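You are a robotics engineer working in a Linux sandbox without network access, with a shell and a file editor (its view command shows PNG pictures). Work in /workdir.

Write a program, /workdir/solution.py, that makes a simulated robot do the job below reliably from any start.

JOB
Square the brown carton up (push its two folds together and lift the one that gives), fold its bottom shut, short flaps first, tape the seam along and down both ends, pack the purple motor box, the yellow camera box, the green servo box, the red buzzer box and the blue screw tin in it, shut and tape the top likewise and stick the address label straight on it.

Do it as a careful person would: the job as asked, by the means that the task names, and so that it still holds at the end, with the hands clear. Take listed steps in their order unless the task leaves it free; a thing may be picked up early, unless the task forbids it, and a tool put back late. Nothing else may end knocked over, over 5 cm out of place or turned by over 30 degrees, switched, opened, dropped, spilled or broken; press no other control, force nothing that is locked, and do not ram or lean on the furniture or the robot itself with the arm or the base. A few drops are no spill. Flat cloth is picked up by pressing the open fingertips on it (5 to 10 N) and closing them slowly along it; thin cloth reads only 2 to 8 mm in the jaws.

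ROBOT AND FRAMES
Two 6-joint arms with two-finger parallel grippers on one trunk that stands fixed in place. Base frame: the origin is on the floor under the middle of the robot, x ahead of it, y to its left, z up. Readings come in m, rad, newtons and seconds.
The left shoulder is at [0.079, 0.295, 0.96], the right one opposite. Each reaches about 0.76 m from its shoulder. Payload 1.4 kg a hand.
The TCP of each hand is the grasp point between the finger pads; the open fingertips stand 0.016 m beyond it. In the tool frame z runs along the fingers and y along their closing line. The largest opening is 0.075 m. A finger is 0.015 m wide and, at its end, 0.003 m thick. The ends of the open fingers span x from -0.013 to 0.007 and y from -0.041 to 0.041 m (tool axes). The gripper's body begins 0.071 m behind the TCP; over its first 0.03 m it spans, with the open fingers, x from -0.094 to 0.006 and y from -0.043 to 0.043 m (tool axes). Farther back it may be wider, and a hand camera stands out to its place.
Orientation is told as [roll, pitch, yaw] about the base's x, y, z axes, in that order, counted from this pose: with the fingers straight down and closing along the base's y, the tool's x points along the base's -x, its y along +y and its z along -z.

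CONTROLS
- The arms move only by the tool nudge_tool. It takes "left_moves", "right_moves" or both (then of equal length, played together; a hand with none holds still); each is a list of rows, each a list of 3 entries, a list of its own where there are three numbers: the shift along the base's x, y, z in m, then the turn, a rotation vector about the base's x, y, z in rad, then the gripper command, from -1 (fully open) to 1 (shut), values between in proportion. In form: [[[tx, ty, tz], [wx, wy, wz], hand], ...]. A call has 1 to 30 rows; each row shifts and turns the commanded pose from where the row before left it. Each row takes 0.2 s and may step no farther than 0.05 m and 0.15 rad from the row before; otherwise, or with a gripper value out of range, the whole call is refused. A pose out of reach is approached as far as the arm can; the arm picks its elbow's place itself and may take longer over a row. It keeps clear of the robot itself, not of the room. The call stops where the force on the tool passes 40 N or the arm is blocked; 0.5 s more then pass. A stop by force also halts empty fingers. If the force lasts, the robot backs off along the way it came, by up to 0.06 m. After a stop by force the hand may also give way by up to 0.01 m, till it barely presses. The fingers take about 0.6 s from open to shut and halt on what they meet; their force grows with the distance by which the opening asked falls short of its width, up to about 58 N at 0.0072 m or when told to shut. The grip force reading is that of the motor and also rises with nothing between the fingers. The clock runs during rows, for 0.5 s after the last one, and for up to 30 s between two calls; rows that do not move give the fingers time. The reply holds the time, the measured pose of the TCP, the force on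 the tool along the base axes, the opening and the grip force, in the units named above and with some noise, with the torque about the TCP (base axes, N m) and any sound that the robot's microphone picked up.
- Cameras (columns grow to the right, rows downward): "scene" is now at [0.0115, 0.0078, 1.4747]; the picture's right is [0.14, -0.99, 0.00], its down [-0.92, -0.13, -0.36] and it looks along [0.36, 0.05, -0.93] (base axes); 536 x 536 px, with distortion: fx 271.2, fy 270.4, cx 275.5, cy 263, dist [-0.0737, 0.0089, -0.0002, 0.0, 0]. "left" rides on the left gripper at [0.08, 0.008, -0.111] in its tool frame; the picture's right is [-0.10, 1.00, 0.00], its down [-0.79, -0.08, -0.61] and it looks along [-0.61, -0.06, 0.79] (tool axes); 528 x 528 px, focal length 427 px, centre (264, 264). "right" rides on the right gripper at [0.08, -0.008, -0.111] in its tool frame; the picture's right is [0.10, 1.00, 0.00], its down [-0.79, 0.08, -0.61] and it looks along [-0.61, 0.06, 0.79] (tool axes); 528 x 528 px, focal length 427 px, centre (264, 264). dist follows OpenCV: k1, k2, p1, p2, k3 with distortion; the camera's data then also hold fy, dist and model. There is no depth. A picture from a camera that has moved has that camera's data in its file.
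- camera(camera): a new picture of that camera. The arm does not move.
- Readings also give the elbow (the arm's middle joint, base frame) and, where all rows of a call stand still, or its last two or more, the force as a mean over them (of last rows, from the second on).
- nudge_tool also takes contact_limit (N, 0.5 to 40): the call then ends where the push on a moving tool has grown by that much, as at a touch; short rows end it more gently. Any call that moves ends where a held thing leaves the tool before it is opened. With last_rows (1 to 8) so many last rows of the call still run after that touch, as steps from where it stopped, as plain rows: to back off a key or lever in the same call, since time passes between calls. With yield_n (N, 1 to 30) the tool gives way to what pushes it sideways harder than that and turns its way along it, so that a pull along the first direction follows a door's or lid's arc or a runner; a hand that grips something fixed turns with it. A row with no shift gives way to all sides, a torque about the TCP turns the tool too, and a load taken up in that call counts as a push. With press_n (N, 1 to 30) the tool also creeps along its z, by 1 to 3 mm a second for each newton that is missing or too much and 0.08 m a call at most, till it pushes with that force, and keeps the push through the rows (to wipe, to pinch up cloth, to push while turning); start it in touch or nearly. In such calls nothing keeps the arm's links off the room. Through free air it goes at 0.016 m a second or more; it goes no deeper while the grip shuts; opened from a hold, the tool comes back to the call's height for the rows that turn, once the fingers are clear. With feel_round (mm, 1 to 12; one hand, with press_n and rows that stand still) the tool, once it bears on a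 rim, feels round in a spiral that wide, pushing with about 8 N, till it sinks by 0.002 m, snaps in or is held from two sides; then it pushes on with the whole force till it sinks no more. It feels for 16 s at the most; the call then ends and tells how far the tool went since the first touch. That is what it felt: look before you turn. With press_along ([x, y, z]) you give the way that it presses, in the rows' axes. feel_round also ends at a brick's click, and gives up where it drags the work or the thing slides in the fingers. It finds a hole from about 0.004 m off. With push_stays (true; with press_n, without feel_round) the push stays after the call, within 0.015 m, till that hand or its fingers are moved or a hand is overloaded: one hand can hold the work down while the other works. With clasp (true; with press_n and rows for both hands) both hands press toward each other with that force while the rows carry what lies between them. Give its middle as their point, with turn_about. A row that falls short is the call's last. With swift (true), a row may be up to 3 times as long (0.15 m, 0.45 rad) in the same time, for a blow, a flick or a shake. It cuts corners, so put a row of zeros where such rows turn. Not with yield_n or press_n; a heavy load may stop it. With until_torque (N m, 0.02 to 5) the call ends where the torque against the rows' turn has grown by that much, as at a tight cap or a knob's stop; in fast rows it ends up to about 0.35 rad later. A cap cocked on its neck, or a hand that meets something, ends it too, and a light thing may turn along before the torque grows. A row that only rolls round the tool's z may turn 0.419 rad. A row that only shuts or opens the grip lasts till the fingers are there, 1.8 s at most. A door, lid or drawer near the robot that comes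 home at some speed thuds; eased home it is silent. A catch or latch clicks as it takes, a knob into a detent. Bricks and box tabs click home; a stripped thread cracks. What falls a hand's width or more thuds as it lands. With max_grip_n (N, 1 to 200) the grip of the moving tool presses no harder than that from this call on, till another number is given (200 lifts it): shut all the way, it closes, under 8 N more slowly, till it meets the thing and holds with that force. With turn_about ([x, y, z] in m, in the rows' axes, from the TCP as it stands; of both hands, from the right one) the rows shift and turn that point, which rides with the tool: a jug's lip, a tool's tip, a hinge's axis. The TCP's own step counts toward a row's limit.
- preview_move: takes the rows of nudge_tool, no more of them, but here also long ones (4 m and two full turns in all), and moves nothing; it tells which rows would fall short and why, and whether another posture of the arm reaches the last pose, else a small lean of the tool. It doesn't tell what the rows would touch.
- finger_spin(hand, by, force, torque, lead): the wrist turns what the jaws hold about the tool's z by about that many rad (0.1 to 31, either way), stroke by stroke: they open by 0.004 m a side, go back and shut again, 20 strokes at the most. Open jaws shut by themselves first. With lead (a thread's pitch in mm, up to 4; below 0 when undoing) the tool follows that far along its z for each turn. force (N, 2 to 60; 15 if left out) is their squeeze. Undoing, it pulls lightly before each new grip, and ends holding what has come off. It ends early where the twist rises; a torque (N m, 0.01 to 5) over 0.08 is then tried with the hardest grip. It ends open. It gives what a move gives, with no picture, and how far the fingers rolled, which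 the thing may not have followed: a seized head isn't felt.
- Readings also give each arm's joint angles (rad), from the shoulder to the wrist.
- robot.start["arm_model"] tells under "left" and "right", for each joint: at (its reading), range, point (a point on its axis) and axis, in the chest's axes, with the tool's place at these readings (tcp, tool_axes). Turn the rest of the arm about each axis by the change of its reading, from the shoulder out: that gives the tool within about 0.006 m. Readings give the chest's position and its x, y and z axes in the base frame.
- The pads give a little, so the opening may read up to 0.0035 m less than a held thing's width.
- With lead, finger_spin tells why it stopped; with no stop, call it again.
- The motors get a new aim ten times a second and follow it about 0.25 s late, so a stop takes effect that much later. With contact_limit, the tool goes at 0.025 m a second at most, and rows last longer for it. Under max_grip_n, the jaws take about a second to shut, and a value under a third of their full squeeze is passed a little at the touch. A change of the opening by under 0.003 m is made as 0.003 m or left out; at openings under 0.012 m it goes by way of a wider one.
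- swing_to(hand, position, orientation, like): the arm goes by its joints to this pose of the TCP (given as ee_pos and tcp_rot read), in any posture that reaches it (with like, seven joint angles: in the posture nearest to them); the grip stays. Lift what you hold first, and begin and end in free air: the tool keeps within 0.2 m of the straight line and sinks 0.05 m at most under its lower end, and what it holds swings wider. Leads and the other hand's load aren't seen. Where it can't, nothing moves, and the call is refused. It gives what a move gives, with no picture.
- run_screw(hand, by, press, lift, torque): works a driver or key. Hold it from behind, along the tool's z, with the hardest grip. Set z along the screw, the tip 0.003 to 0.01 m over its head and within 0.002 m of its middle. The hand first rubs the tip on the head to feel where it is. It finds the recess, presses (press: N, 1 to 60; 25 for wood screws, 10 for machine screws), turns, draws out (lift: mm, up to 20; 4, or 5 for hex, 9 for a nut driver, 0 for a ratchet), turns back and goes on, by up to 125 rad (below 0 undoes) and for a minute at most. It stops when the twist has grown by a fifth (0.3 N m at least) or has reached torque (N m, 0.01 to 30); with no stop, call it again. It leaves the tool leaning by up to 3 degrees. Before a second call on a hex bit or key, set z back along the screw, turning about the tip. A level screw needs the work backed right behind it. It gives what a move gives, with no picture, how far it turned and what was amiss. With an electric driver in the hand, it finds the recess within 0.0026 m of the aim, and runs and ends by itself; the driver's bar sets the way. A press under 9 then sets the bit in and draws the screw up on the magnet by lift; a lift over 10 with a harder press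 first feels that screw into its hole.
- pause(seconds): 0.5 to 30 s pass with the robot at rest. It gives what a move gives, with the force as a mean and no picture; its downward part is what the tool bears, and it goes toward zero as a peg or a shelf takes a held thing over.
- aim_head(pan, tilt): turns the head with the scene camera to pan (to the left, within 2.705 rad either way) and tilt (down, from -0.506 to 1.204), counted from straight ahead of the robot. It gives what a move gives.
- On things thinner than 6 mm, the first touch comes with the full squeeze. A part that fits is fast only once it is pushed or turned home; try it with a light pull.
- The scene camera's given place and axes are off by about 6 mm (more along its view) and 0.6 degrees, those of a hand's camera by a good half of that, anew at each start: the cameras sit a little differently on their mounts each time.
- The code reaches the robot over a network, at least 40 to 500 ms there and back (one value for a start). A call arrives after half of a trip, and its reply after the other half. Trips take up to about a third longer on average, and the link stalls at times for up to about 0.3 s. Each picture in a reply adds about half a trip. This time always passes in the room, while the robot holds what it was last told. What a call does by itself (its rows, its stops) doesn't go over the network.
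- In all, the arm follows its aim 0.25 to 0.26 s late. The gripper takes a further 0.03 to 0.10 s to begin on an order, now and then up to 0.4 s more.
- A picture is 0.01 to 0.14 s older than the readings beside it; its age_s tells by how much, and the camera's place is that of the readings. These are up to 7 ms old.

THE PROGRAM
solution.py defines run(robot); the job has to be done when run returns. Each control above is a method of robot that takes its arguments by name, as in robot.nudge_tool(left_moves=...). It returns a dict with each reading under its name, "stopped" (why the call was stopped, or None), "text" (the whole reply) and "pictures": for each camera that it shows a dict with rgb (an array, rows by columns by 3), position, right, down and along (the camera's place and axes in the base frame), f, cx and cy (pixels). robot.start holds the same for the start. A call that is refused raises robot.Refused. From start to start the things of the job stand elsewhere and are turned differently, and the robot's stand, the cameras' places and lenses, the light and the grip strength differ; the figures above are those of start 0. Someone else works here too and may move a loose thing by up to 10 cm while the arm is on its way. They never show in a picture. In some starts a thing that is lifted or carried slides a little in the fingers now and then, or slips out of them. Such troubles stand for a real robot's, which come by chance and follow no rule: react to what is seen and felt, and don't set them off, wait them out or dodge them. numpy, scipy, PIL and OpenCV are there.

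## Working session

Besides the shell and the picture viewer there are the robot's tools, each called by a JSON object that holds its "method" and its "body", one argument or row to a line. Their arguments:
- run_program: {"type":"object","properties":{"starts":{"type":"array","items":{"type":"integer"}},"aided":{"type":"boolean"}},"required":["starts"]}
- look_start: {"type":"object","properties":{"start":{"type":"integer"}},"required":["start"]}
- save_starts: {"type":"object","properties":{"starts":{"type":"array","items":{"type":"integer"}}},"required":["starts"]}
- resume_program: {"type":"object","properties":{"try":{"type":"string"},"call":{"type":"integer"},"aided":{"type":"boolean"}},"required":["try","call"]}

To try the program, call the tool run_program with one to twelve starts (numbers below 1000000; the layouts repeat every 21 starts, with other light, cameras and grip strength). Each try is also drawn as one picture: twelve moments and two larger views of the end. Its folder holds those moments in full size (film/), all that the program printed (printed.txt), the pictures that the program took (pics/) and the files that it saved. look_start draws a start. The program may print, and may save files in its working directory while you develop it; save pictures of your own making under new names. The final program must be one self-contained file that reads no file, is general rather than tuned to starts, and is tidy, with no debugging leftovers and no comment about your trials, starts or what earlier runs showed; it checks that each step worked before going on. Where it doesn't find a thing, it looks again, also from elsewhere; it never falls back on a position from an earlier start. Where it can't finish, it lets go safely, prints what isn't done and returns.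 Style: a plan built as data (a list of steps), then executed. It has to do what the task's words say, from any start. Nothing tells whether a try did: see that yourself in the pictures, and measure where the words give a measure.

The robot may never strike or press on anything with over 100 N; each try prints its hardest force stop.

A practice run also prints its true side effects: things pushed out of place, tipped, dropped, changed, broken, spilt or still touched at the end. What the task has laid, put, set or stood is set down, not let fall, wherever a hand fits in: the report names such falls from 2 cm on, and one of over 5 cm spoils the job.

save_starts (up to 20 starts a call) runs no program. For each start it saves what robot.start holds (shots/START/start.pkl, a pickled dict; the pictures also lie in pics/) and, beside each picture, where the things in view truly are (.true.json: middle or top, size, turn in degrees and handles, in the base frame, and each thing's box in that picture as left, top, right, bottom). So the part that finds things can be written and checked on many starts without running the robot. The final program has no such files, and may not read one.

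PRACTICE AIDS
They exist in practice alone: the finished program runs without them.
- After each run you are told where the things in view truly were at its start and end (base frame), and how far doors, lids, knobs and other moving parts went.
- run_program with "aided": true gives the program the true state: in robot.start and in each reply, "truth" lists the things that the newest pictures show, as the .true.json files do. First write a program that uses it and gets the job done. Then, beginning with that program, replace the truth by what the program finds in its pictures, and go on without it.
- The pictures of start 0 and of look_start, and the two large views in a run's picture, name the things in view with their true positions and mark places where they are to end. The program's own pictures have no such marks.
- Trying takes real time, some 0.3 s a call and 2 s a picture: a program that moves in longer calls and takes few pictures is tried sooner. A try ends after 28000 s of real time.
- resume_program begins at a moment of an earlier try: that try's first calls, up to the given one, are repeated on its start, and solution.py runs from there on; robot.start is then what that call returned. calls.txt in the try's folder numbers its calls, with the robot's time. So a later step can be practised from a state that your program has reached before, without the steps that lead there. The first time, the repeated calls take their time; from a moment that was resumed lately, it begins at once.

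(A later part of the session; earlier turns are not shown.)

View /workdir/v/a.png

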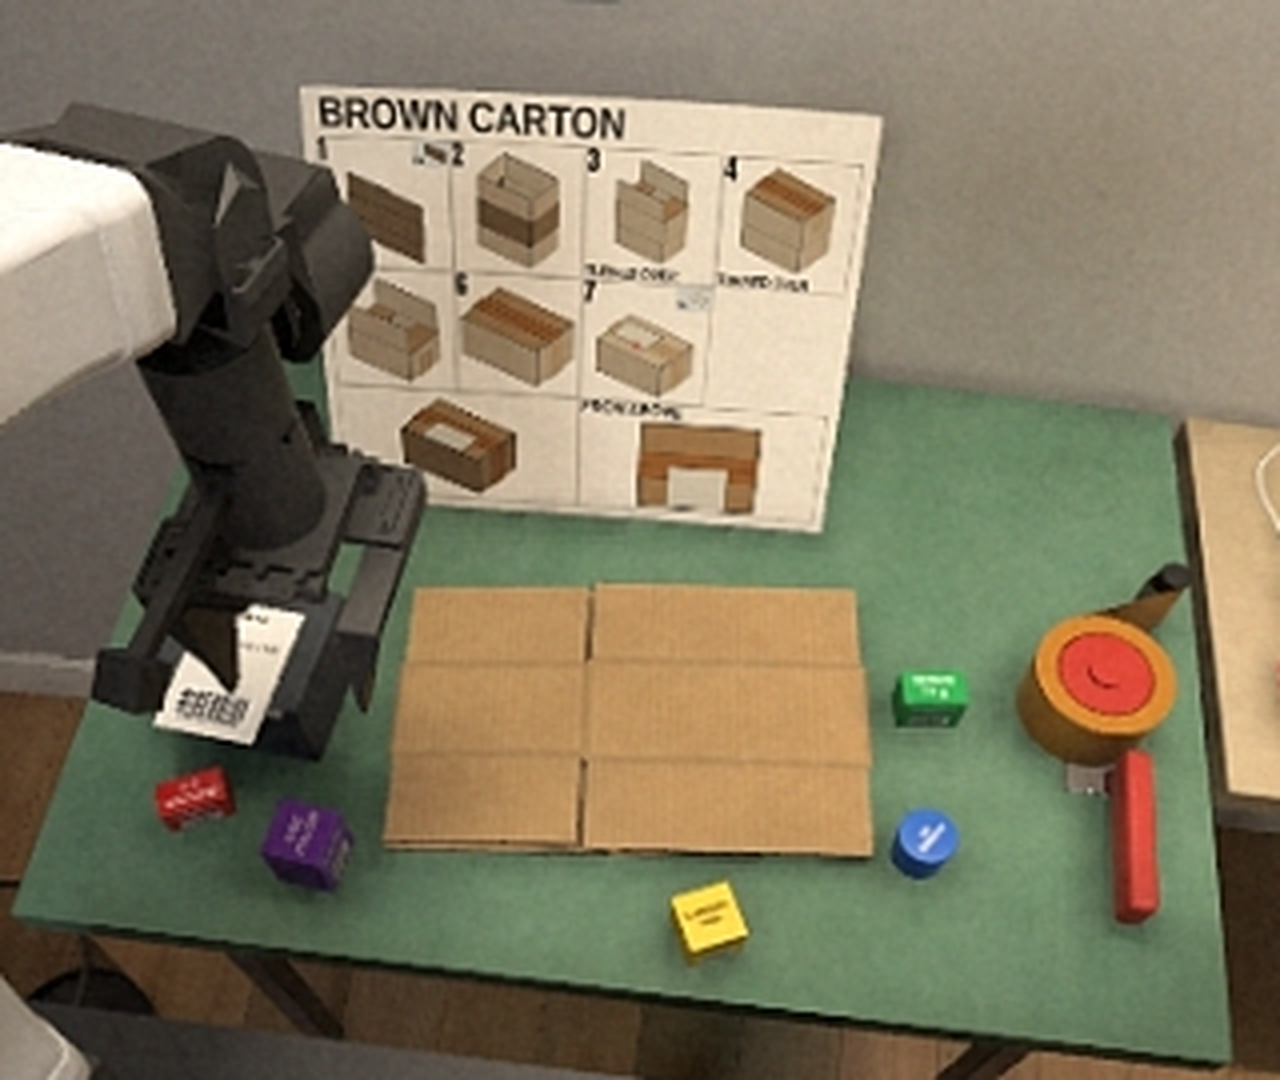

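View /workdir/v/b.png

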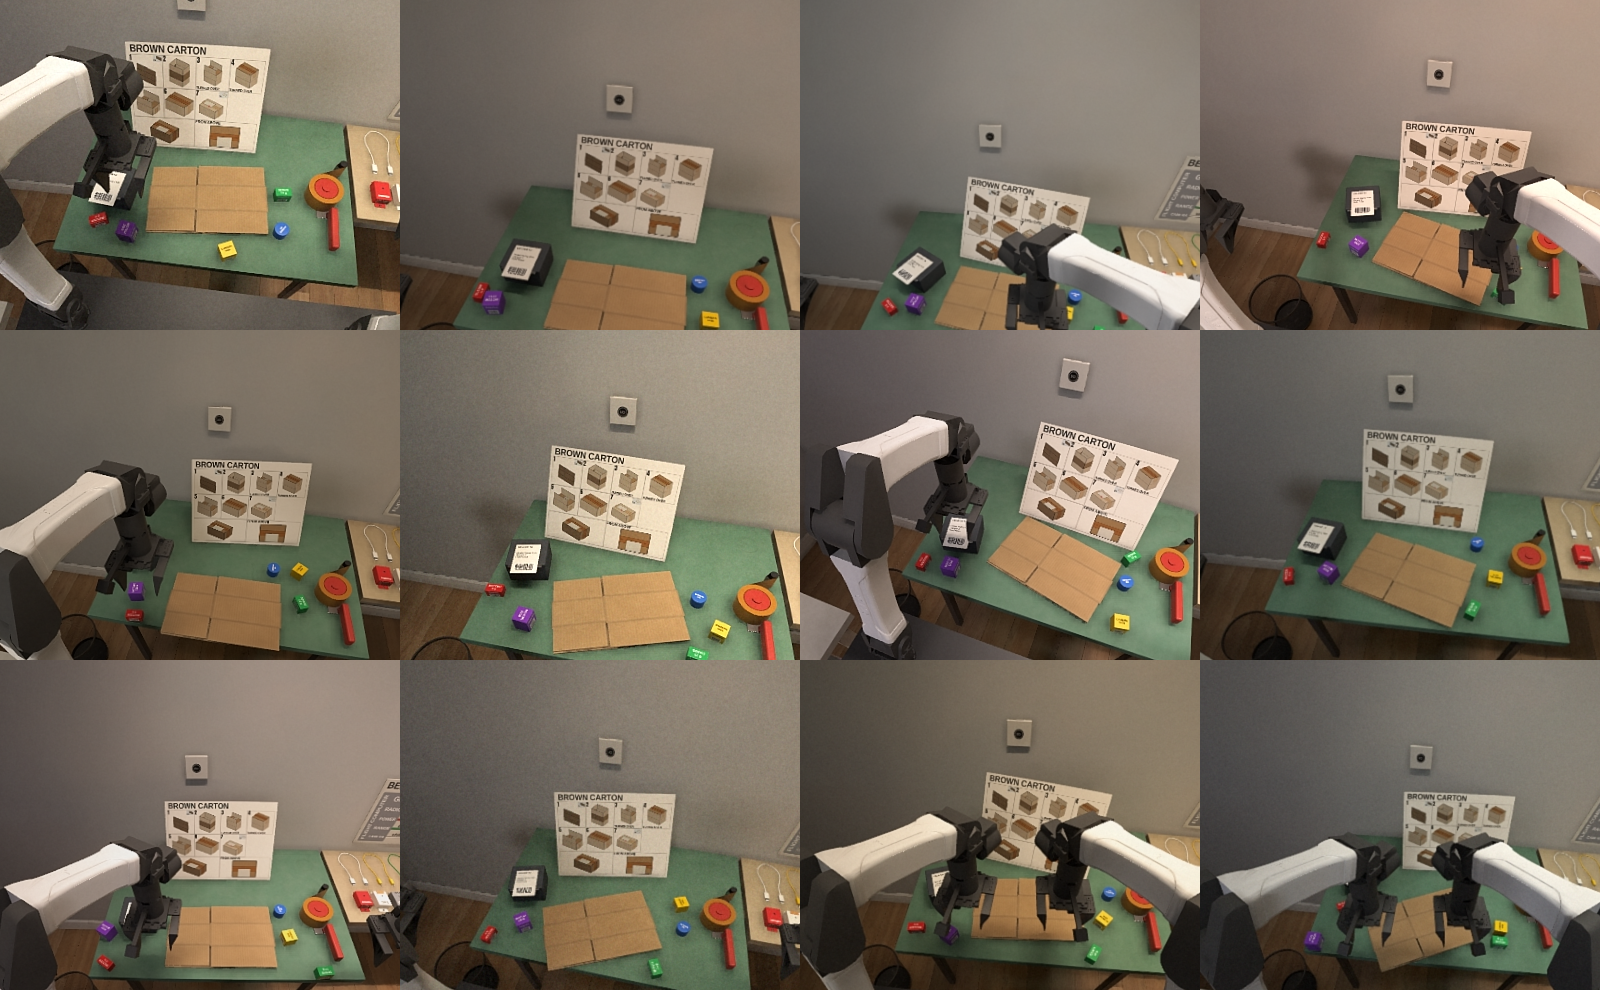

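View /workdir/v/c.png

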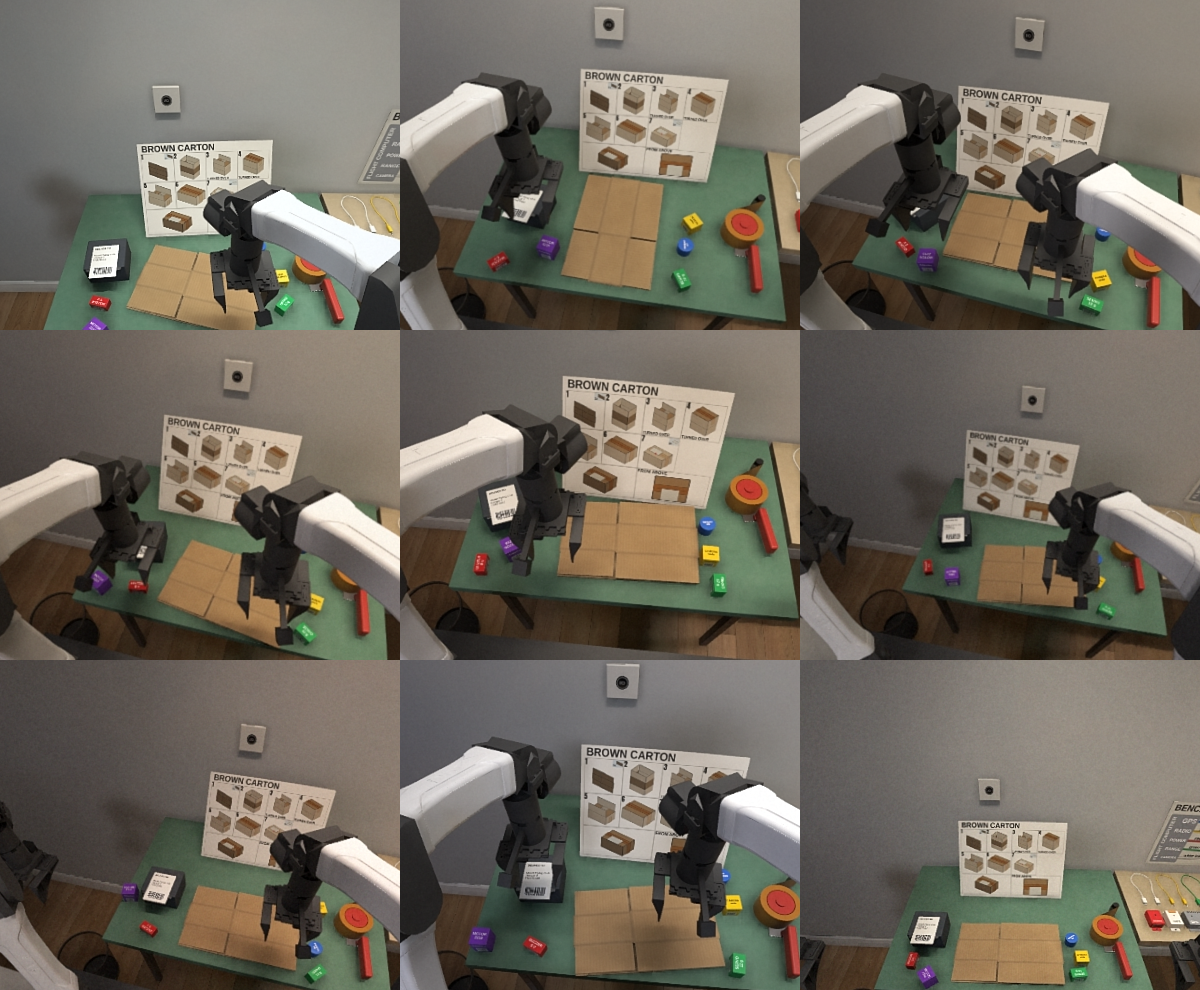

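```bash
cd /workdir; python3 - <<'E'
import json
for i in (1,8,13,20):
    seen={}
    for c in ('scene','left','right'):
        d=json.load(open(f'/workdir/shots/{i}/pics/000_{c}.true.json'))
        for t in d['things']: seen[t['name']]=t
    print('---',i)
    for n,t in seen.items():
        if 'carton' in n or 'tape' in n or 'label' in n: print({k:v for k,v in t.items() if k!='box'})
E
```

```text
--- 1
{'name': 'brown carton', 'centre': [0.515, 0.135, 0.742], 'size': [0.22, 0.091, 0.004], 'yaw': -90.0, 'tilt': 0, 'foot_top_z': [0.74, 0.743]}
{'name': 'brown carton inside', 'top': [0.475, 0.135, 0.818], 'size': [0.208, 0.138], 'yaw': -90.0}
{'name': 'address label', 'centre': [0.545, 0.345, 0.815], 'size': [0.076, 0.114, 0.0], 'yaw': -90.0, 'tilt': 0, 'foot_top_z': [0.814, 0.816]}
{'name': 'red tape gun', 'centre': [0.564, -0.301, 0.769], 'size': [0.307, 0.125, 0.058], 'yaw': 2.0, 'tilt': 0, 'foot_top_z': [0.74, 0.798], 'handles': [[0.471, -0.322, 0.769]]}
{'name': 'label feeder', 'centre': [0.571, 0.345, 0.777], 'size': [0.12, 0.118, 0.075], 'yaw': -90.0, 'tilt': 0, 'foot_top_z': [0.74, 0.815]}
{'name': 'brown carton left bottom flap', 'centre': [0.435, 0.17, 0.748], 'handles': [[0.405, 0.146, 0.749]], 'moves': 'turns', 'axis': [0.0, -1.0, 0.03], 'pivot': [0.473, 0.17, 0.748], 'now': 0.0, 'shut_open': [90.0, 0.0]}
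--- 8
{'name': 'brown carton', 'centre': [0.465, 0.035, 0.742], 'size': [0.22, 0.091, 0.004], 'yaw': -90.0, 'tilt': 0, 'foot_top_z': [0.74, 0.743]}
{'name': 'brown carton inside', 'top': [0.425, 0.035, 0.818], 'size': [0.208, 0.138], 'yaw': -90.0}
{'name': 'address label', 'centre': [0.495, 0.245, 0.815], 'size': [0.076, 0.114, 0.0], 'yaw': -90.0, 'tilt': 0, 'foot_top_z': [0.814, 0.816]}
{'name': 'brown carton left bottom flap', 'centre': [0.385, 0.07, 0.748], 'handles': [[0.355, 0.046, 0.749]], 'moves': 'turns', 'axis': [0.0, -1.0, 0.03], 'pivot': [0.423, 0.07, 0.748], 'now': 0.0, 'shut_open': [90.0, 0.0]}
{'name': 'brown carton front bottom flap', 'centre': [0.381, 0.035, 0.742], 'handles': [[0.351, 0.071, 0.742]], 'moves': 'turns', 'axis': [0.0, 1.0, 0.0], 'pivot': [0.419, 0.035, 0.742], 'now': 0.0, 'shut_open': [90.0, 0.0]}
{'name': 'brown carton left wall', 'centre': [0.465, 0.07, 0.748], 'moves': 'turns', 'axis': [-1.0, 0.0, 0.0], 'pivot': [0.465, -0.005, 0.749], 'now': 2.0, 'shut_open': [90.0, 0.0]}
{'name': 'label feeder', 'centre': [0.521, 0.245, 0.777], 'size': [0.12, 0.118, 0.075], 'yaw': -90.0, 'tilt': 0, 'foot_top_z': [0.74, 0.815]}
{'name': 'brown carton left top flap', 'centre': [0.545, 0.07, 0.748], 'handles': [[0.575, 0.07, 0.748]], 'moves': 'turns', 'axis': [0.0, 1.0, -0.03], 'pivot': [0.507, 0.07, 0.748], 'now': 0.0, 'shut_open': [90.0, 0.0]}
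{'name': 'brown carton back bottom flap', 'centre': [0.381, -0.115, 0.751], 'handles': [[0.351, -0.151, 0.751]], 'moves': 'turns', 'axis': [0.0, -1.0, 0.0], 'pivot': [0.419, -0.115, 0.751], 'now': 0.0, 'shut_open': [90.0, 0.0]}
{'name': 'red tape gun', 'centre': [0.514, -0.401, 0.769], 'size': [0.307, 0.125, 0.058], 'yaw': 2.0, 'tilt': 0, 'foot_top_z': [0.74, 0.798], 'handles': [[0.421, -0.422, 0.769]]}
{'name': 'brown carton front top flap', 'centre': [0.549, 0.035, 0.742], 'handles': [[0.579, 0.035, 0.742]], 'moves': 'turns', 'axis': [0.0, -1.0, 0.0], 'pivot': [0.511, 0.035, 0.742], 'now': 0.0, 'shut_open': [90.0, 0.0]}
--- 13
{'name': 'brown carton', 'centre': [0.447, 0.064, 0.742], 'size': [0.22, 0.091, 0.004], 'yaw': -1.0, 'tilt': 0, 'foot_top_z': [0.74, 0.743]}
{'name': 'brown carton inside', 'top': [0.446, 0.024, 0.818], 'size': [0.208, 0.138], 'yaw': -1.0}
{'name': 'address label', 'centre': [0.512, 0.328, 0.815], 'size': [0.076, 0.114, 0.0], 'yaw': -98.0, 'tilt': 0, 'foot_top_z': [0.814, 0.816]}
{'name': 'brown carton left top flap', 'centre': [0.414, 0.144, 0.748], 'handles': [[0.414, 0.174, 0.748]], 'moves': 'turns', 'axis': [-1.0, 0.02, -0.03], 'pivot': [0.413, 0.106, 0.748], 'now': 0.0, 'shut_open': [90.0, 0.0]}
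{'name': 'brown carton front top flap', 'centre': [0.449, 0.147, 0.742], 'handles': [[0.45, 0.177, 0.742]], 'moves': 'turns', 'axis': [1.0, -0.02, 0.0], 'pivot': [0.448, 0.109, 0.742], 'now': 0.0, 'shut_open': [90.0, 0.0]}
{'name': 'brown carton left wall', 'centre': [0.412, 0.064, 0.748], 'moves': 'turns', 'axis': [-0.02, -1.0, 0.0], 'pivot': [0.487, 0.063, 0.749], 'now': 2.0, 'shut_open': [90.0, 0.0]}
{'name': 'label feeder', 'centre': [0.538, 0.325, 0.777], 'size': [0.12, 0.118, 0.075], 'yaw': -98.0, 'tilt': 0, 'foot_top_z': [0.74, 0.815]}
{'name': 'red tape gun', 'centre': [0.517, -0.306, 0.769], 'size': [0.307, 0.125, 0.058], 'yaw': 1.0, 'tilt': 0, 'foot_top_z': [0.74, 0.798], 'handles': [[0.424, -0.325, 0.769]]}
{'name': 'brown carton left bottom flap', 'centre': [0.41, -0.015, 0.748], 'handles': [[0.433, -0.046, 0.749]], 'moves': 'turns', 'axis': [1.0, -0.02, 0.03], 'pivot': [0.411, 0.023, 0.748], 'now': 0.0, 'shut_open': [90.0, 0.0]}
{'name': 'brown carton back top flap', 'centre': [0.599, 0.144, 0.751], 'handles': [[0.599, 0.173, 0.751]], 'moves': 'turns', 'axis': [-1.0, 0.02, 0.0], 'pivot': [0.598, 0.105, 0.751], 'now': 0.0, 'shut_open': [90.0, 0.0]}
{'name': 'brown carton front bottom flap', 'centre': [0.445, -0.02, 0.742], 'handles': [[0.408, -0.049, 0.742]], 'moves': 'turns', 'axis': [-1.0, 0.02, 0.0], 'pivot': [0.446, 0.018, 0.742], 'now': 0.0, 'shut_open': [90.0, 0.0]}
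--- 20
{'name': 'brown carton', 'centre': [0.515, 0.085, 0.742], 'size': [0.22, 0.091, 0.004], 'yaw': -90.0, 'tilt': 0, 'foot_top_z': [0.74, 0.743]}
{'name': 'brown carton inside', 'top': [0.475, 0.085, 0.818], 'size': [0.208, 0.138], 'yaw': -90.0}
{'name': 'address label', 'centre': [0.545, 0.295, 0.815], 'size': [0.076, 0.114, 0.0], 'yaw': -90.0, 'tilt': 0, 'foot_top_z': [0.814, 0.816]}
{'name': 'red tape gun', 'centre': [0.564, -0.351, 0.769], 'size': [0.307, 0.125, 0.058], 'yaw': 2.0, 'tilt': 0, 'foot_top_z': [0.74, 0.798], 'handles': [[0.471, -0.372, 0.769]]}
{'name': 'brown carton right bottom flap', 'centre': [0.435, -0.1, 0.744], 'handles': [[0.405, -0.076, 0.744]], 'moves': 'turns', 'axis': [0.0, 1.0, -0.03], 'pivot': [0.473, -0.1, 0.744], 'now': -0.0, 'shut_open': [90.0, 0.0]}
{'name': 'label feeder', 'centre': [0.571, 0.295, 0.777], 'size': [0.12, 0.118, 0.075], 'yaw': -90.0, 'tilt': 0, 'foot_top_z': [0.74, 0.815]}
{'name': 'brown carton back bottom flap', 'centre': [0.431, -0.065, 0.751], 'handles': [[0.401, -0.101, 0.751]], 'moves': 'turns', 'axis': [0.0, -1.0, 0.0], 'pivot': [0.469, -0.065, 0.751], 'now': 0.0, 'shut_open': [90.0, 0.0]}
```

```bash
cd /workdir; cat > solution.py <<'E'
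import numpy as np, os, sys, time
from scipy.spatial.transform import Rotation as Rot
R0=np.diag([-1.,1,-1])
def rot(rpy): return Rot.from_euler('xyz',rpy).as_matrix()@R0
def rpy(R): return Rot.from_matrix(R@R0).as_euler('xyz').tolist()
def run(robot):
    print(os.getcwd(), os.listdir('.'), os.path.exists('/workdir/shots'), sys.version)
    print([a for a in dir(robot) if not a.startswith('__')])
    print(robot.start.get('truth'))
    z=[[0,0,0],[0,0,0],-1]
    r=robot.nudge_tool(left_moves=[z],right_moves=[z]); print(r['text'],r.keys(),r['pictures'].keys())
    for i in range(3):
        r=robot.nudge_tool(right_moves=[z]); print(r['clock'],r['right_ee_pos'],r['right_tcp_rot'])
    for i in range(3):
        r=robot.nudge_tool(right_moves=[[[0,0,-0.02],[0,0,0],-1]]); print(r['clock'],r['right_ee_pos'],r['right_tcp_rot'])
    for i in range(3):
        r=robot.nudge_tool(right_moves=[[[0,0,0.02],[0,0,0],-1]]); print(r['clock'],r['right_ee_pos'],r['right_tcp_rot'])
    print(robot.preview_move(right_moves=[[[0.8,0,0.0],[0,0,0],-1]]))
    def sw(h,p,o):
        try:
            r=robot.swing_to(hand=h,position=p,orientation=o); print(r['text'])
        except robot.Refused as e: print('refused',e)
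        r=robot.camera(camera=h); print(r.keys(), r['text'])
    sw('right',[0.45,-0.32,0.88],[0,0.5,0])
    sw('right',[0.56,-0.32,0.86],[0,0.4,0])
    sw('right',[0.40,-0.28,0.84],[0,-0.3,0])
    sw('right',[0.48,-0.25,0.84],[0,0,-1.5])
    sw('right',[0.50,-0.38,0.85],[0,0,1.5])
    sw('left',[0.42,0.34,0.88],[0,0,0])
    sw('left',[0.40,0.34,0.84],[0,-0.7,0])
    sw('left',[0.44,0.24,0.86],[0,0,1.5])
    sw('left',[0.52,0.12,0.98],[0,-0.9,0])
    sw('left',[0.52,0.0,0.98],[0,-0.9,0])
    sw('left',[0.52,0.05,0.86],[0,-0.7,0])
E
```

```text
(no output)
```

{"method": "run_program", "body": {
  "starts": [0],
  "aided": true
}}

```text
start 0: the program ran to its end; ended at 22 s after 33 calls; force stops 0; side effects: none; picture: runs/003_start0/film.png
truly, at the start (base frame, m): brown carton middle [0.474, 0.125, 0.742], turned -84.0 degrees; purple motor box middle [0.327, 0.268, 0.764], turned 173.0 degrees; brown carton inside top [0.435, 0.121, 0.818], turned -84.0 degrees; yellow camera box middle [0.305, -0.027, 0.758], turned -64.0 degrees; green servo box middle [0.518, -0.181, 0.757], turned -82.0 degrees; red buzzer box middle [0.36, 0.368, 0.753], turned 116.0 degrees; blue screw tin middle [0.39, -0.179, 0.756], turned 145.0 degrees; address label middle [0.439, 0.341, 0.815], turned -95.0 degrees; brown carton left bottom flap middle [0.391, 0.151, 0.748], turned to 0.0 degrees (shut 90.0, open 0.0); brown carton front bottom flap middle [0.391, 0.116, 0.742], turned to 0.0 degrees (shut 90.0, open 0.0); label feeder middle [0.465, 0.338, 0.777], turned -95.0 degrees; brown carton left wall middle [0.47, 0.159, 0.748], turned to 2.0 degrees (shut 90.0, open 0.0); brown carton left top flap middle [0.55, 0.168, 0.748], turned to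 0.0 degrees (shut 90.0, open 0.0); red tape gun middle [0.499, -0.316, 0.769], turned -1.0 degrees; brown carton front top flap middle [0.557, 0.133, 0.742], turned to 0.0 degrees (shut 90.0, open 0.0); brown carton back bottom flap middle [0.406, -0.033, 0.751], turned to 0.0 degrees (shut 90.0, open 0.0)
truly, at the end (base frame, m): purple motor box middle [0.327, 0.268, 0.764], turned 173.0 degrees; brown carton inside top [0.435, 0.121, 0.818], turned -84.0 degrees; yellow camera box middle [0.305, -0.027, 0.758], turned -64.0 degrees; green servo box middle [0.518, -0.181, 0.757], turned -82.0 degrees; red buzzer box middle [0.36, 0.368, 0.753], turned 116.0 degrees; blue screw tin middle [0.39, -0.179, 0.756], turned 145.0 degrees; address label middle [0.439, 0.341, 0.815], turned -95.0 degrees; red tape gun middle [0.499, -0.316, 0.769], turned -1.0 degrees; brown carton back wall middle [0.489, -0.025, 0.751], turned to 178.0 degrees (shut 90.0, open 0.0); brown carton back top flap middle [0.572, -0.016, 0.751], turned to 0.0 degrees (shut 90.0, open 0.0); brown carton front top flap middle [0.557, 0.133, 0.742], turned to 0.0 degrees (shut 90.0, open 0.0); brown carton left wall middle [0.47, 0.159, 0.748], turned to 2.0 degrees (shut 90.0, open 0.0); brown carton left top flap middle [0.55, 0.168, 0.748], turned to 0.0 degrees (shut 90.0, open 0.0); brown carton right wall middle [0.493, -0.06, 0.744], turned to 2.0 degrees (shut 90.0, open 0.0); brown carton right top flap middle [0.572, -0.052, 0.744], turned to -0.0 degrees (shut 90.0, open 0.0); brown carton back bottom flap middle [0.406, -0.033, 0.751], turned to 0.0 degrees (shut 90.0, open 0.0)
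truly, parts that move: brown carton left bottom flap turns from 90 (shut) to 0 (open) degrees: 0 at the start, 0 to 0 on the way, 0 at the end; brown carton front bottom flap turns from 90 (shut) to 0 (open) degrees: 0 at the start, 0 to 0 on the way, 0 at the end; brown carton left wall turns from 90 (shut) to 0 (open) degrees: 2 at the start, 2 to 2 on the way, 2 at the end; brown carton left top flap turns from 90 (shut) to 0 (open) degrees: 0 at the start, 0 to 0 on the way, 0 at the end; brown carton front top flap turns from 90 (shut) to 0 (open) degrees: 0 at the start, 0 to 0 on the way, 0 at the end; brown carton back bottom flap turns from 90 (shut) to 0 (open) degrees: 0 at the start, 0 to 0 on the way, 0 at the end; brown carton right wall turns from 90 (shut) to 0 (open) degrees: 2 at the start, 2 to 2 on the way, 2 at the end; brown carton back wall turns from 90 (shut) to 0 (open) degrees: 178 at the start, 178 to 178 on the way, 178 at the end
pan, tilt: [0.136, 1.201]
dict_keys(['stopped', 'text', 'taken', 'truth', 'pictures']) taken
clock: 19.6
left_ee_pos: [0.5139, 0.1162, 0.9727]
left_tcp_rot: [-0.07, -0.857, 0.075]
left_ft_force: [4.3, -4.4, 0.5]
left_ft_torque: [-0.01, 0.08, 0.0]
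left_opening: 0.075
left_grasp_force: 0.1
left_joint angles: [0.466, 0.3, 0.0, 1.695, 0.34, 1.906, 0.365]
left_elbow: [0.1481, 0.256, 1.2119]
right_ee_pos: [0.5013, -0.3811, 0.8514]
right_tcp_rot: [-0.007, 0.008, 1.49]
right_ft_force: [-3.7, 1.3, 0.1]
right_ft_torque: [-0.04, -0.03, -0.03]
right_opening: 0.075
right_grasp_force: 0.0
right_joint angles: [-0.08, 0.749, 0.0, 1.309, 1.075, 1.58, -1.573]
right_elbow: [0.2589, -0.316, 1.1532]
chest position: [-0.0, -0.0001, 0.9602]
chest axes: [[1.0, 0.0, 0.0], [0.0, 1.0, 0.0], [0.0, 0.0, 1.0]]
head pan, tilt: [0.136, 1.201]
dict_keys(['stopped', 'text', 'taken', 'truth', 'pictures']) taken
clock: 20.9
left_ee_pos: [0.5221, -0.0054, 0.9835]
left_tcp_rot: [-0.033, -0.913, -0.003]
left_ft_force: [-5.0, 3.9, -1.8]
left_ft_torque: [-0.03, -0.02, -0.07]
left_opening: 0.075
left_grasp_force: 0.1
left_joint angles: [0.698, 0.565, 0.0, 1.293, 0.483, 2.072, 0.463]
left_elbow: [0.184, 0.196, 1.183]
right_ee_pos: [0.5013, -0.3811, 0.8514]
right_tcp_rot: [-0.007, 0.008, 1.492]
right_ft_force: [-4.5, -0.5, 0.0]
right_ft_torque: [-0.03, -0.02, -0.04]
right_opening: 0.075
right_grasp_force: 0.1
right_joint angles: [-0.08, 0.749, 0.0, 1.309, 1.075, 1.58, -1.573]
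right_elbow: [0.2589, -0.316, 1.1532]
chest position: [-0.0, -0.0001, 0.9602]
chest axes: [[1.0, 0.0, 0.0], [0.0, 1.0, 0.0], [0.0, 0.0, 1.0]]
head pan, tilt: [0.136, 1.201]
dict_keys(['stopped', 'text', 'taken', 'truth', 'pictures']) taken
clock: 22.0
left_ee_pos: [0.5158, 0.0567, 0.8604]
left_tcp_rot: [0.04, -0.683, -0.009]
left_ft_force: [-0.3, -0.2, 1.7]
left_ft_torque: [0.04, 0.08, 0.04]
left_opening: 0.075
left_grasp_force: 0.0
left_joint angles: [0.574, 0.661, 0.0, 1.511, 0.387, 1.953, 0.466]
left_elbow: [0.2129, 0.201, 1.1681]
right_ee_pos: [0.5014, -0.3809, 0.8514]
right_tcp_rot: [-0.007, 0.008, 1.492]
right_ft_force: [-3.6, 0.8, -0.2]
right_ft_torque: [-0.04, -0.04, -0.07]
right_opening: 0.075
right_grasp_force: 0.0
right_joint angles: [-0.08, 0.749, 0.0, 1.309, 1.075, 1.58, -1.573]
right_elbow: [0.2589, -0.316, 1.1532]
chest position: [-0.0, -0.0001, 0.9602]
chest axes: [[1.0, 0.0, 0.0], [0.0, 1.0, 0.0], [0.0, 0.0, 1.0]]
head pan, tilt: [0.136, 1.201]
dict_keys(['stopped', 'text', 'taken', 'truth', 'pictures']) taken
```

```bash
cd /workdir; ls -R runs/003_start0 | head -80; cat runs/003_start0/calls.txt | head -40; head -c 2500 runs/003_start0/printed.txt | cut -c1-900; grep -n "^[0-9]" runs/003_start0/printed.txt; grep -n -A6 -i "preview\|short\|refused" runs/003_start0/printed.txt | cut -c1-1200 | head -20
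```

```text
runs/003_start0:
calls.txt
film
film.png
pics
printed.txt
solution.py

runs/003_start0/film:
00_0s.png
01_0s.png
02_6s.png
03_6s.png
04_12s.png
05_12s.png
06_17s.png
07_17s.png
08_22s.png
09_22s.png
10_22s.png
11_22s.png

runs/003_start0/pics:
000_left.json
000_left.png
000_right.json
000_right.png
000_scene.json
000_scene.png
014_right.json
014_right.png
016_right.json
016_right.png
018_right.json
018_right.png
021_right.json
021_right.png
023_right.json
023_right.png
025_left.json
025_left.png
027_left.json
027_left.png
030_left.json
030_left.png
032_left.json
032_left.png
034_left.json
034_left.png
037_left.json
037_left.png
1 0.8 s nudge_tool
2 1.6 s nudge_tool
3 2.4 s nudge_tool
4 3.3 s nudge_tool
5 4.1 s nudge_tool
6 4.9 s nudge_tool
7 5.7 s nudge_tool
8 6.5 s nudge_tool
9 7.4 s nudge_tool
10 8.2 s nudge_tool
11 8.3 s preview_move
12 8.5 s camera
13 8.8 s camera
14 10.0 s swing_to
15 10.2 s camera
16 11.6 s swing_to
17 11.7 s camera
18 13.7 s swing_to
19 13.8 s camera
20 14.9 s swing_to
21 15.0 s camera
22 16.6 s swing_to
23 16.7 s camera
24 18.1 s swing_to
25 18.3 s camera
26 19.6 s swing_to
27 19.7 s camera
28 20.9 s swing_to
29 21.0 s camera
30 22.0 s swing_to
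31 22.1 s camera
/workdir/runs/003_start0 ['.link', 'solution.py', 'printed.txt', 'pics'] True 3.13.15 (main, Aug  5 2026, 12:25:43) [GCC 15.3.0]
['Refused', '_answer', '_n', 'start']
[{'name': 'brown carton', 'centre': [0.474, 0.125, 0.742], 'size': [0.22, 0.091, 0.004], 'yaw': -84.0, 'tilt': 0, 'foot_top_z': [0.74, 0.743]}, {'name': 'purple motor box', 'centre': [0.327, 0.268, 0.764], 'size': [0.045, 0.045, 0.048], 'yaw': 173.0, 'tilt': 0, 'foot_top_z': [0.74, 0.788]}, {'name': 'brown carton inside', 'top': [0.435, 0.121, 0.818], 'size': [0.208, 0.138], 'yaw': -84.0}, {'name': 'yellow camera box', 'centre': [0.305, -0.027, 0.758], 'size': [0.042, 0.042, 0.036], 'yaw': -64.0, 'tilt': 0, 'foot_top_z': [0.74, 0.776]}, {'name': 'green servo box', 'centre': [0.518, -0.181, 0.757], 'size': [0.05, 0.03, 0.034], 'yaw': -82.0, 'tilt': 0, 'foot_top_z': [0.74, 0.774]}, {'name': 'red buzzer box', 'centre': [0.36, 0.368, 0.753], 'size': [0.052, 0.028, 0.026], 'yaw': 116.0, 'tilt': 0, 'foot_top_z': [0.74, 0.766]}, {'name': 'blue screw tin', 'centre': [0.39, -0.179, 0.756], 'size'
28:1.6 [0.2923, -0.4046, 0.986] [-0.007, 0.014, -0.011]
29:2.4 [0.2923, -0.4046, 0.986] [-0.007, 0.014, -0.011]
30:3.3 [0.2923, -0.4046, 0.986] [-0.007, 0.014, -0.011]
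31:4.1 [0.2883, -0.4039, 0.9683] [-0.002, 0.028, -0.012]
32:4.9 [0.2871, -0.4031, 0.9483] [-0.002, 0.028, -0.012]
33:5.7 [0.2869, -0.4031, 0.9281] [-0.002, 0.028, -0.011]
34:6.5 [0.295, -0.4067, 0.9432] [-0.011, 0.0, -0.014]
35:7.4 [0.2943, -0.4062, 0.9627] [-0.011, 0.0, -0.014]
36:8.2 [0.2946, -0.4057, 0.9821] [-0.011, 0.0, -0.012]
2:['Refused', '_answer', '_n', 'start']
3-[{'name': 'brown carton', 'centre': [0.474, 0.125, 0.742], 'size': [0.22, 0.091, 0.004], 'yaw': -84.0, 'tilt': 0, 'foot_top_z': [0.74, 0.743]}, {'name': 'purple motor box', 'centre': [0.327, 0.268, 0.764], 'size': [0.045, 0.045, 0.048], 'yaw': 173.0, 'tilt': 0, 'foot_top_z': [0.74, 0.788]}, {'name': 'brown carton inside', 'top': [0.435, 0.121, 0.818], 'size': [0.208, 0.138], 'yaw': -84.0}, {'name': 'yellow camera box', 'centre': [0.305, -0.027, 0.758], 'size': [0.042, 0.042, 0.036], 'yaw': -64.0, 'tilt': 0, 'foot_top_z': [0.74, 0.776]}, {'name': 'green servo box', 'centre': [0.518, -0.181, 0.757], 'size': [0.05, 0.03, 0.034], 'yaw': -82.0, 'tilt': 0, 'foot_top_z': [0.74, 0.774]}, {'name': 'red buzzer box', 'centre': [0.36, 0.368, 0.753], 'size': [0.052, 0.028, 0.026], 'yaw': 116.0, 'tilt': 0, 'foot_top_z': [0.74, 0.766]}, {'name': 'blue screw tin', 'centre': [0.39, -0.179, 0.756], 'size': [0.044, 0.044, 0.032], 'yaw': 145.0, 'tilt': 0, 'foot_top_z': [0.74, 0.772]}, {'name': 'address label', 'centre': [0.439, 0.341, 0.815], 'size': [0.076, 0.114, 0.0], 'yaw': -95.0, 'tilt': 0, 'foot_top_z': [0.814, 0.816]}, {'name': 'brown carton left bottom flap', 'centre': [0.391, 0.151, 0.748],
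4-clock: 0.8
5-left_ee_pos: [0.3302, 0.219, 0.9785]
6-left_tcp_rot: [0.004, -0.009, -0.009]
7-left_ft_force: [0.8, -0.3, -0.1]
8-left_mean force: [-0.63, 0.25, -0.01]
--
37:{'stopped': None, 'text': 'right hand would fall short: row 1 (row 1: joint 4 at its end (1 is at the shoulder); short by 0.673 m and 0.0 rad; no clear posture reaches the last pose from here)', 'right hand would fall short': 'row 1 (row 1: joint 4 at its end (1 is at the shoulder); short by 0.673 m and 0.0 rad; no clear posture reaches the last pose from here)', 'truth': [{'name': 'brown carton', 'centre': [0.474, 0.125, 0.742], 'size': [0.22, 0.091, 0.004], 'yaw': -84.0, 'tilt': 0, 'foot_top_z': [0.74, 0.743]}, {'name': 'purple motor box', 'centre': [0.327, 0.268, 0.764], 'size': [0.045, 0.045, 0.048], 'yaw': 173.0, 'tilt': 0, 'foot_top_z': [0.74, 0.788]}, {'name': 'brown carton inside', 'top': [0.435, 0.121, 0.818], 'size': [0.208, 0.138], 'yaw': -84.0}, {'name': 'yellow camera box', 'centre': [0.305, -0.027, 0.758], 'size': [0.042, 0.042, 0.036], 'yaw': -64.0, 'tilt': 0, 'foot_top_z': [0.74, 0.776]}, {'name': 'green servo box', 'centre': [0.518, -0.181, 0.757], 'size': [0.05, 0.03, 0.034], 'yaw': -82.0, 'tilt': 0, 'foot_top_z': [0.74, 0.774]}, {'name': 'red buzzer box', 'centre': [0.36, 0.368, 0.753], 'size': [0.052, 0.028, 0.026], 'yaw': 116.0, 'tilt': 0, 'foot_top_z': [0.7
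38:refused it found no way there; nothing moved
39-dict_keys(['stopped', 'text', 'taken', 'truth', 'pictures']) taken
40:refused it found no way there; nothing moved
41-dict_keys(['stopped', 'text', 'taken', 'truth', 'pictures']) taken
42-clock: 10.0
43-left_ee_pos: [0.3302, 0.2191, 0.9784]
44-left_tcp_rot: [0.004, -0.009, -0.007]
45-left_ft_force: [0.7, 0.7, -0.3]
46-left_ft_torque: [-0.02, -0.02, -0.02]
```

```bash
cd /workdir; cat > mont.py <<'E'
import sys
from PIL import Image, ImageDraw
def mont(files,out,cols=3,size=528):
    rows=(len(files)+cols-1)//cols
    ims=[Image.open(f).convert('RGB') for f in files]
    h=int(size*ims[0].height/ims[0].width)
    W=Image.new('RGB',(cols*size,rows*h))
    for i,(f,im) in enumerate(zip(files,ims)):
        im=im.resize((size,h),Image.LANCZOS); ImageDraw.Draw(im).text((4,4),f.split('/')[-1],fill=(255,255,0))
        W.paste(im,((i%cols)*size,(i//cols)*h))
    W.save(out)
if __name__=='__main__':
    mont(sys.argv[4:],sys.argv[1],int(sys.argv[2]),int(sys.argv[3]))
E
P=runs/003_start0/pics; python3 mont.py v/a.png 3 528 $P/018_right.png $P/021_right.png $P/023_right.png $P/025_left.png $P/027_left.png $P/030_left.png $P/032_left.png $P/034_left.png $P/037_left.png; python3 -c "
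from PIL import Image
print(Image.open('runs/003_start0/film.png').size, Image.open('runs/003_start0/film/02_6s.png').size)"
```

```text
(1280, 1000) (640, 400)
```

View /workdir/v/a.png

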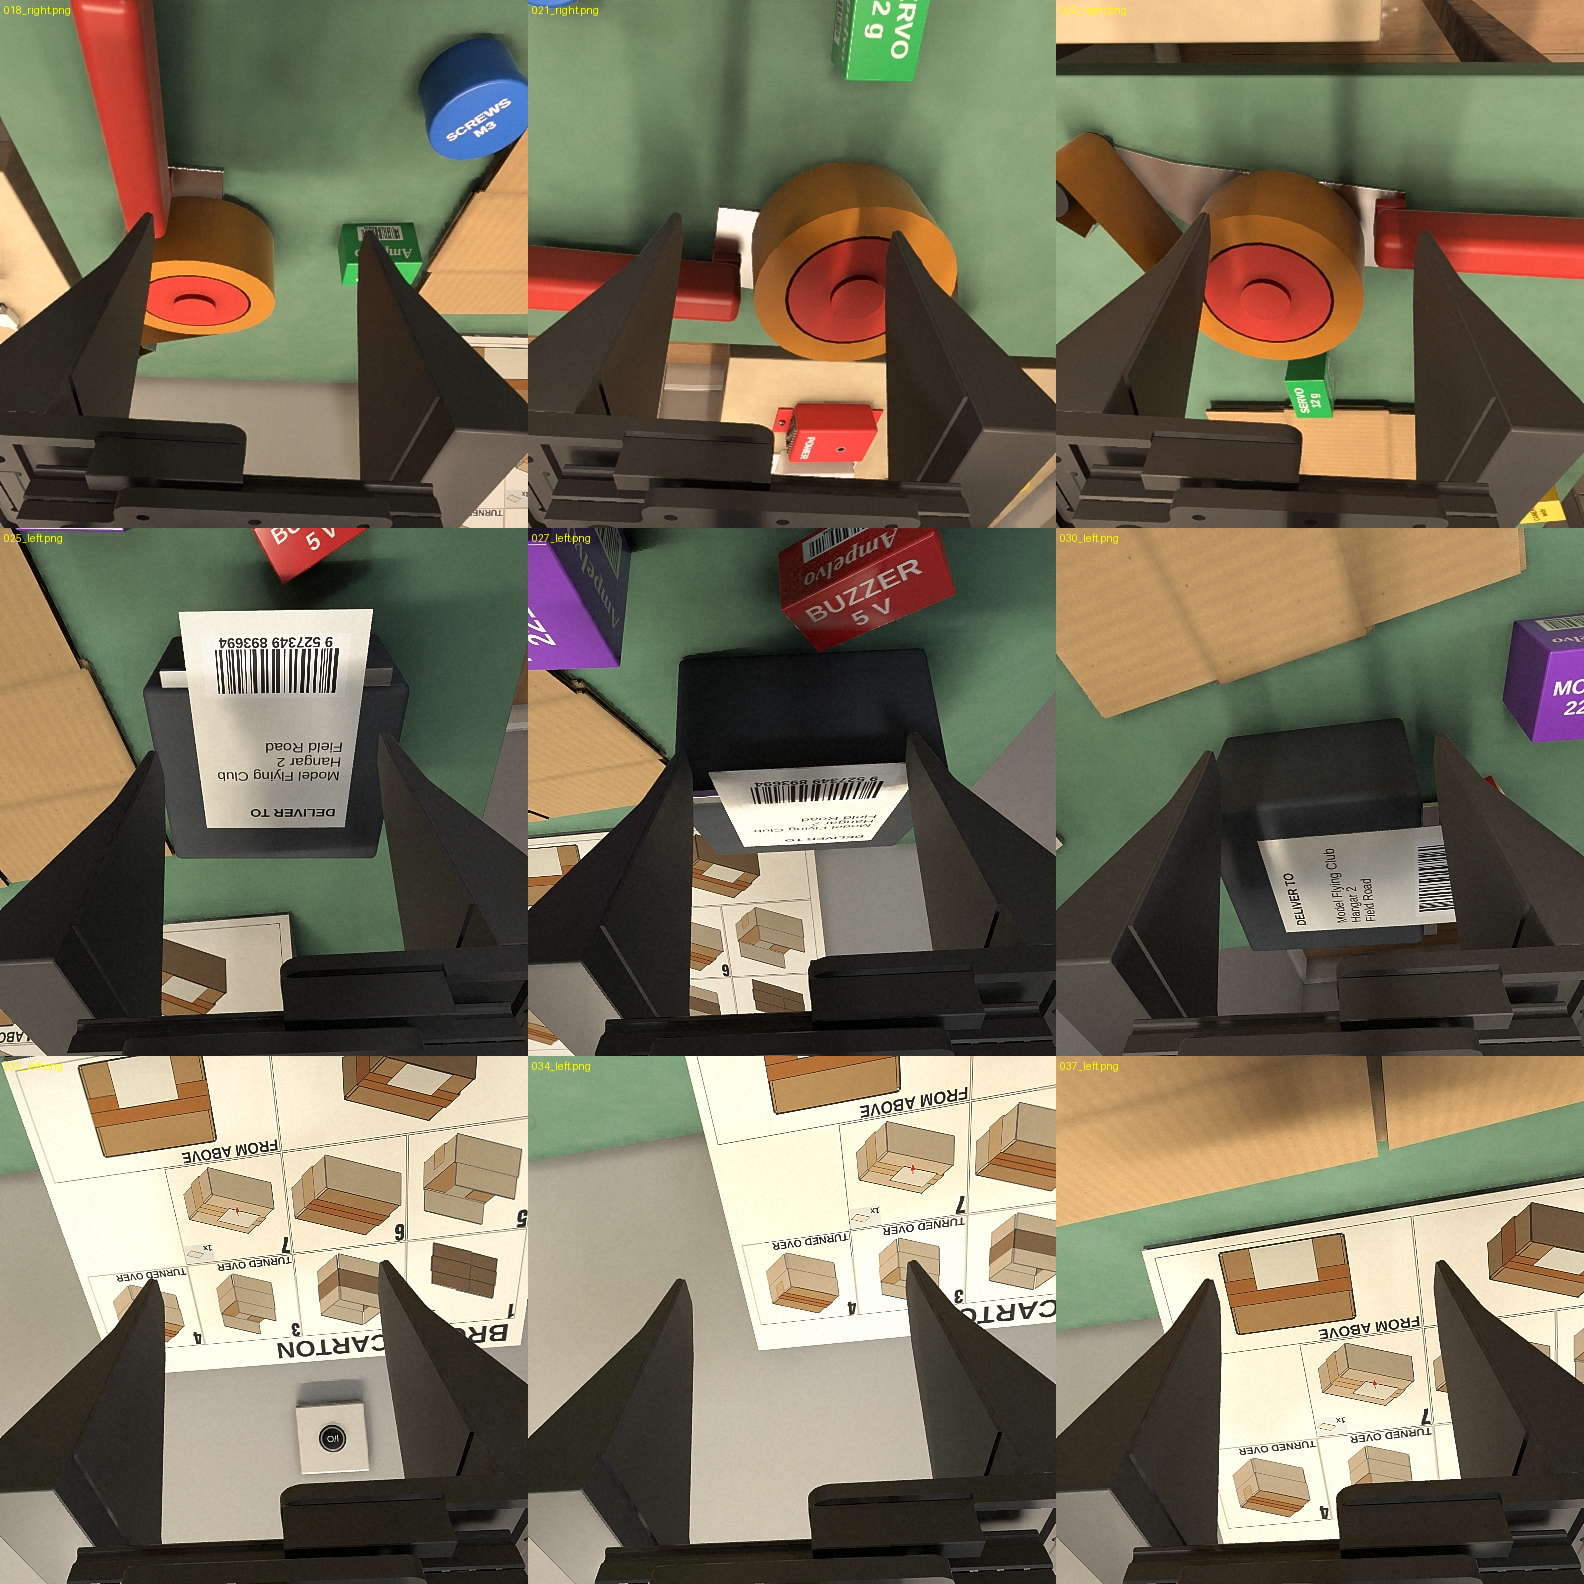

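View /workdir/runs/003_start0/film.png

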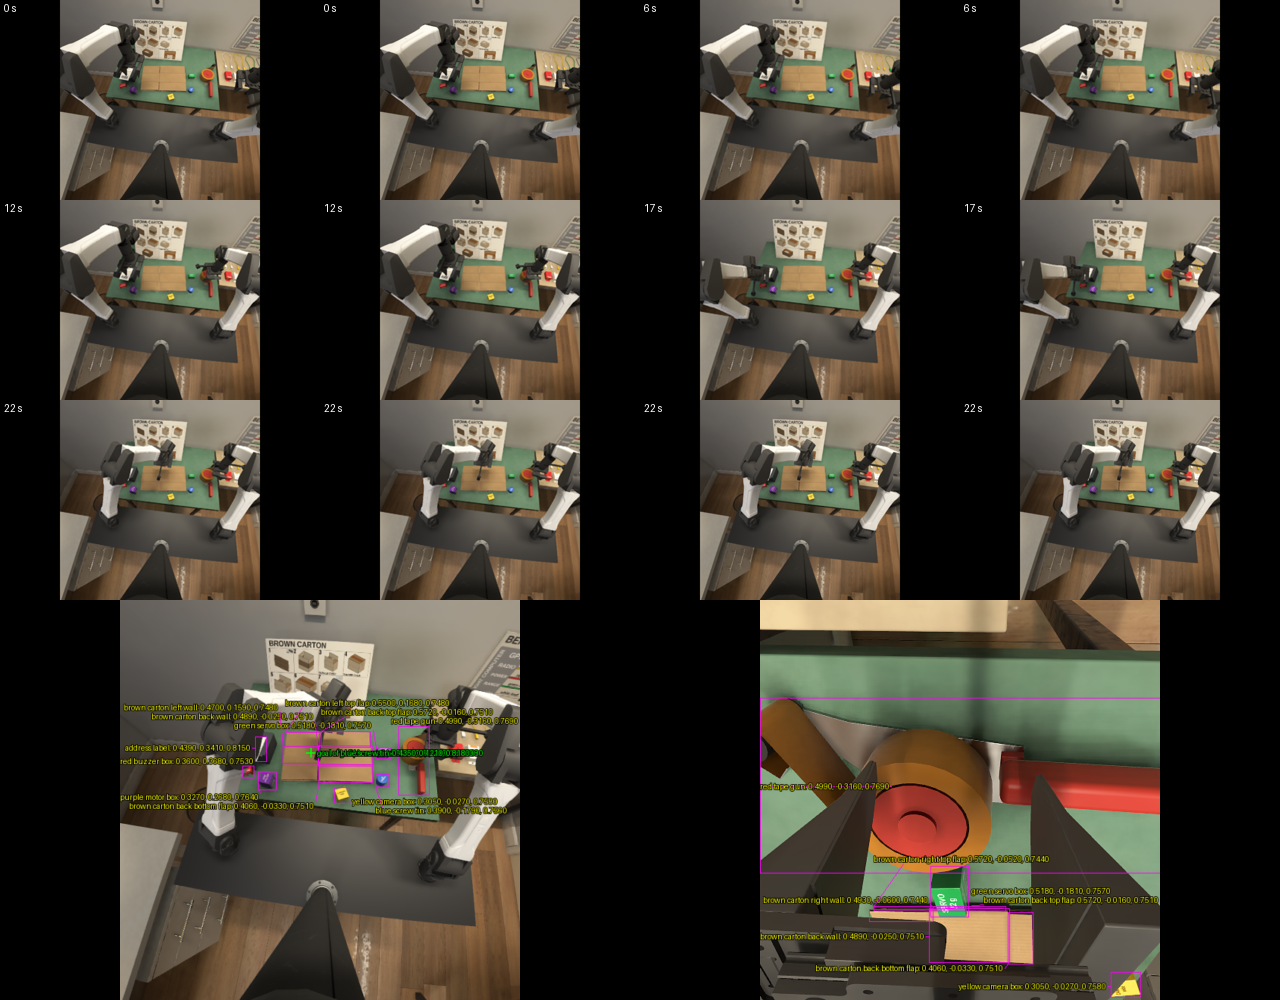

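```bash
cd /workdir; python3 -c "
from PIL import Image
P='runs/003_start0/pics/'
a=Image.open(P+'032_left.png').crop((0,0,528,330)).rotate(180).resize((1584,990),Image.LANCZOS)
b=Image.open(P+'037_left.png').crop((80,150,528,480)).rotate(180).resize((896,660),Image.LANCZOS)
W=Image.new('RGB',(1584,1650)); W.paste(a,(0,0)); W.paste(b,(0,990)); W.save('v/a.png')
"
cat > solution.py <<'E'
import numpy as np, os, sys, time
def run(robot):
    def sw(h,p,o):
        try:
            r=robot.swing_to(hand=h,position=p,orientation=o); print(r[h+'_ee_pos'],r[h+'_tcp_rot'],r[h+'_joint angles'])
            r=robot.camera(camera=h)
        except robot.Refused as e: print('refused',p,o,e)
    sw('right',[0.60,-0.35,0.87],[0,0,0])
    sw('right',[0.62,-0.35,0.85],[0,0.3,0])
    sw('right',[0.58,-0.40,0.85],[0,0,1.2])
    sw('right',[0.62,-0.30,0.85],[0,0,-1.5])
    sw('right',[0.60,-0.40,0.85],[-0.5,0,1.57])
    sw('right',[0.60,-0.30,0.85],[0.4,0,-1.57])
    sw('right',[0.60,-0.42,0.80],[0.4,0,1.57])
    sw('right',[0.50,-0.35,0.90],[0,0.1,0])
    sw('right',[0.63,-0.27,0.80],[-0.4,0,-1.57])
E
```

```text
(no output)
```

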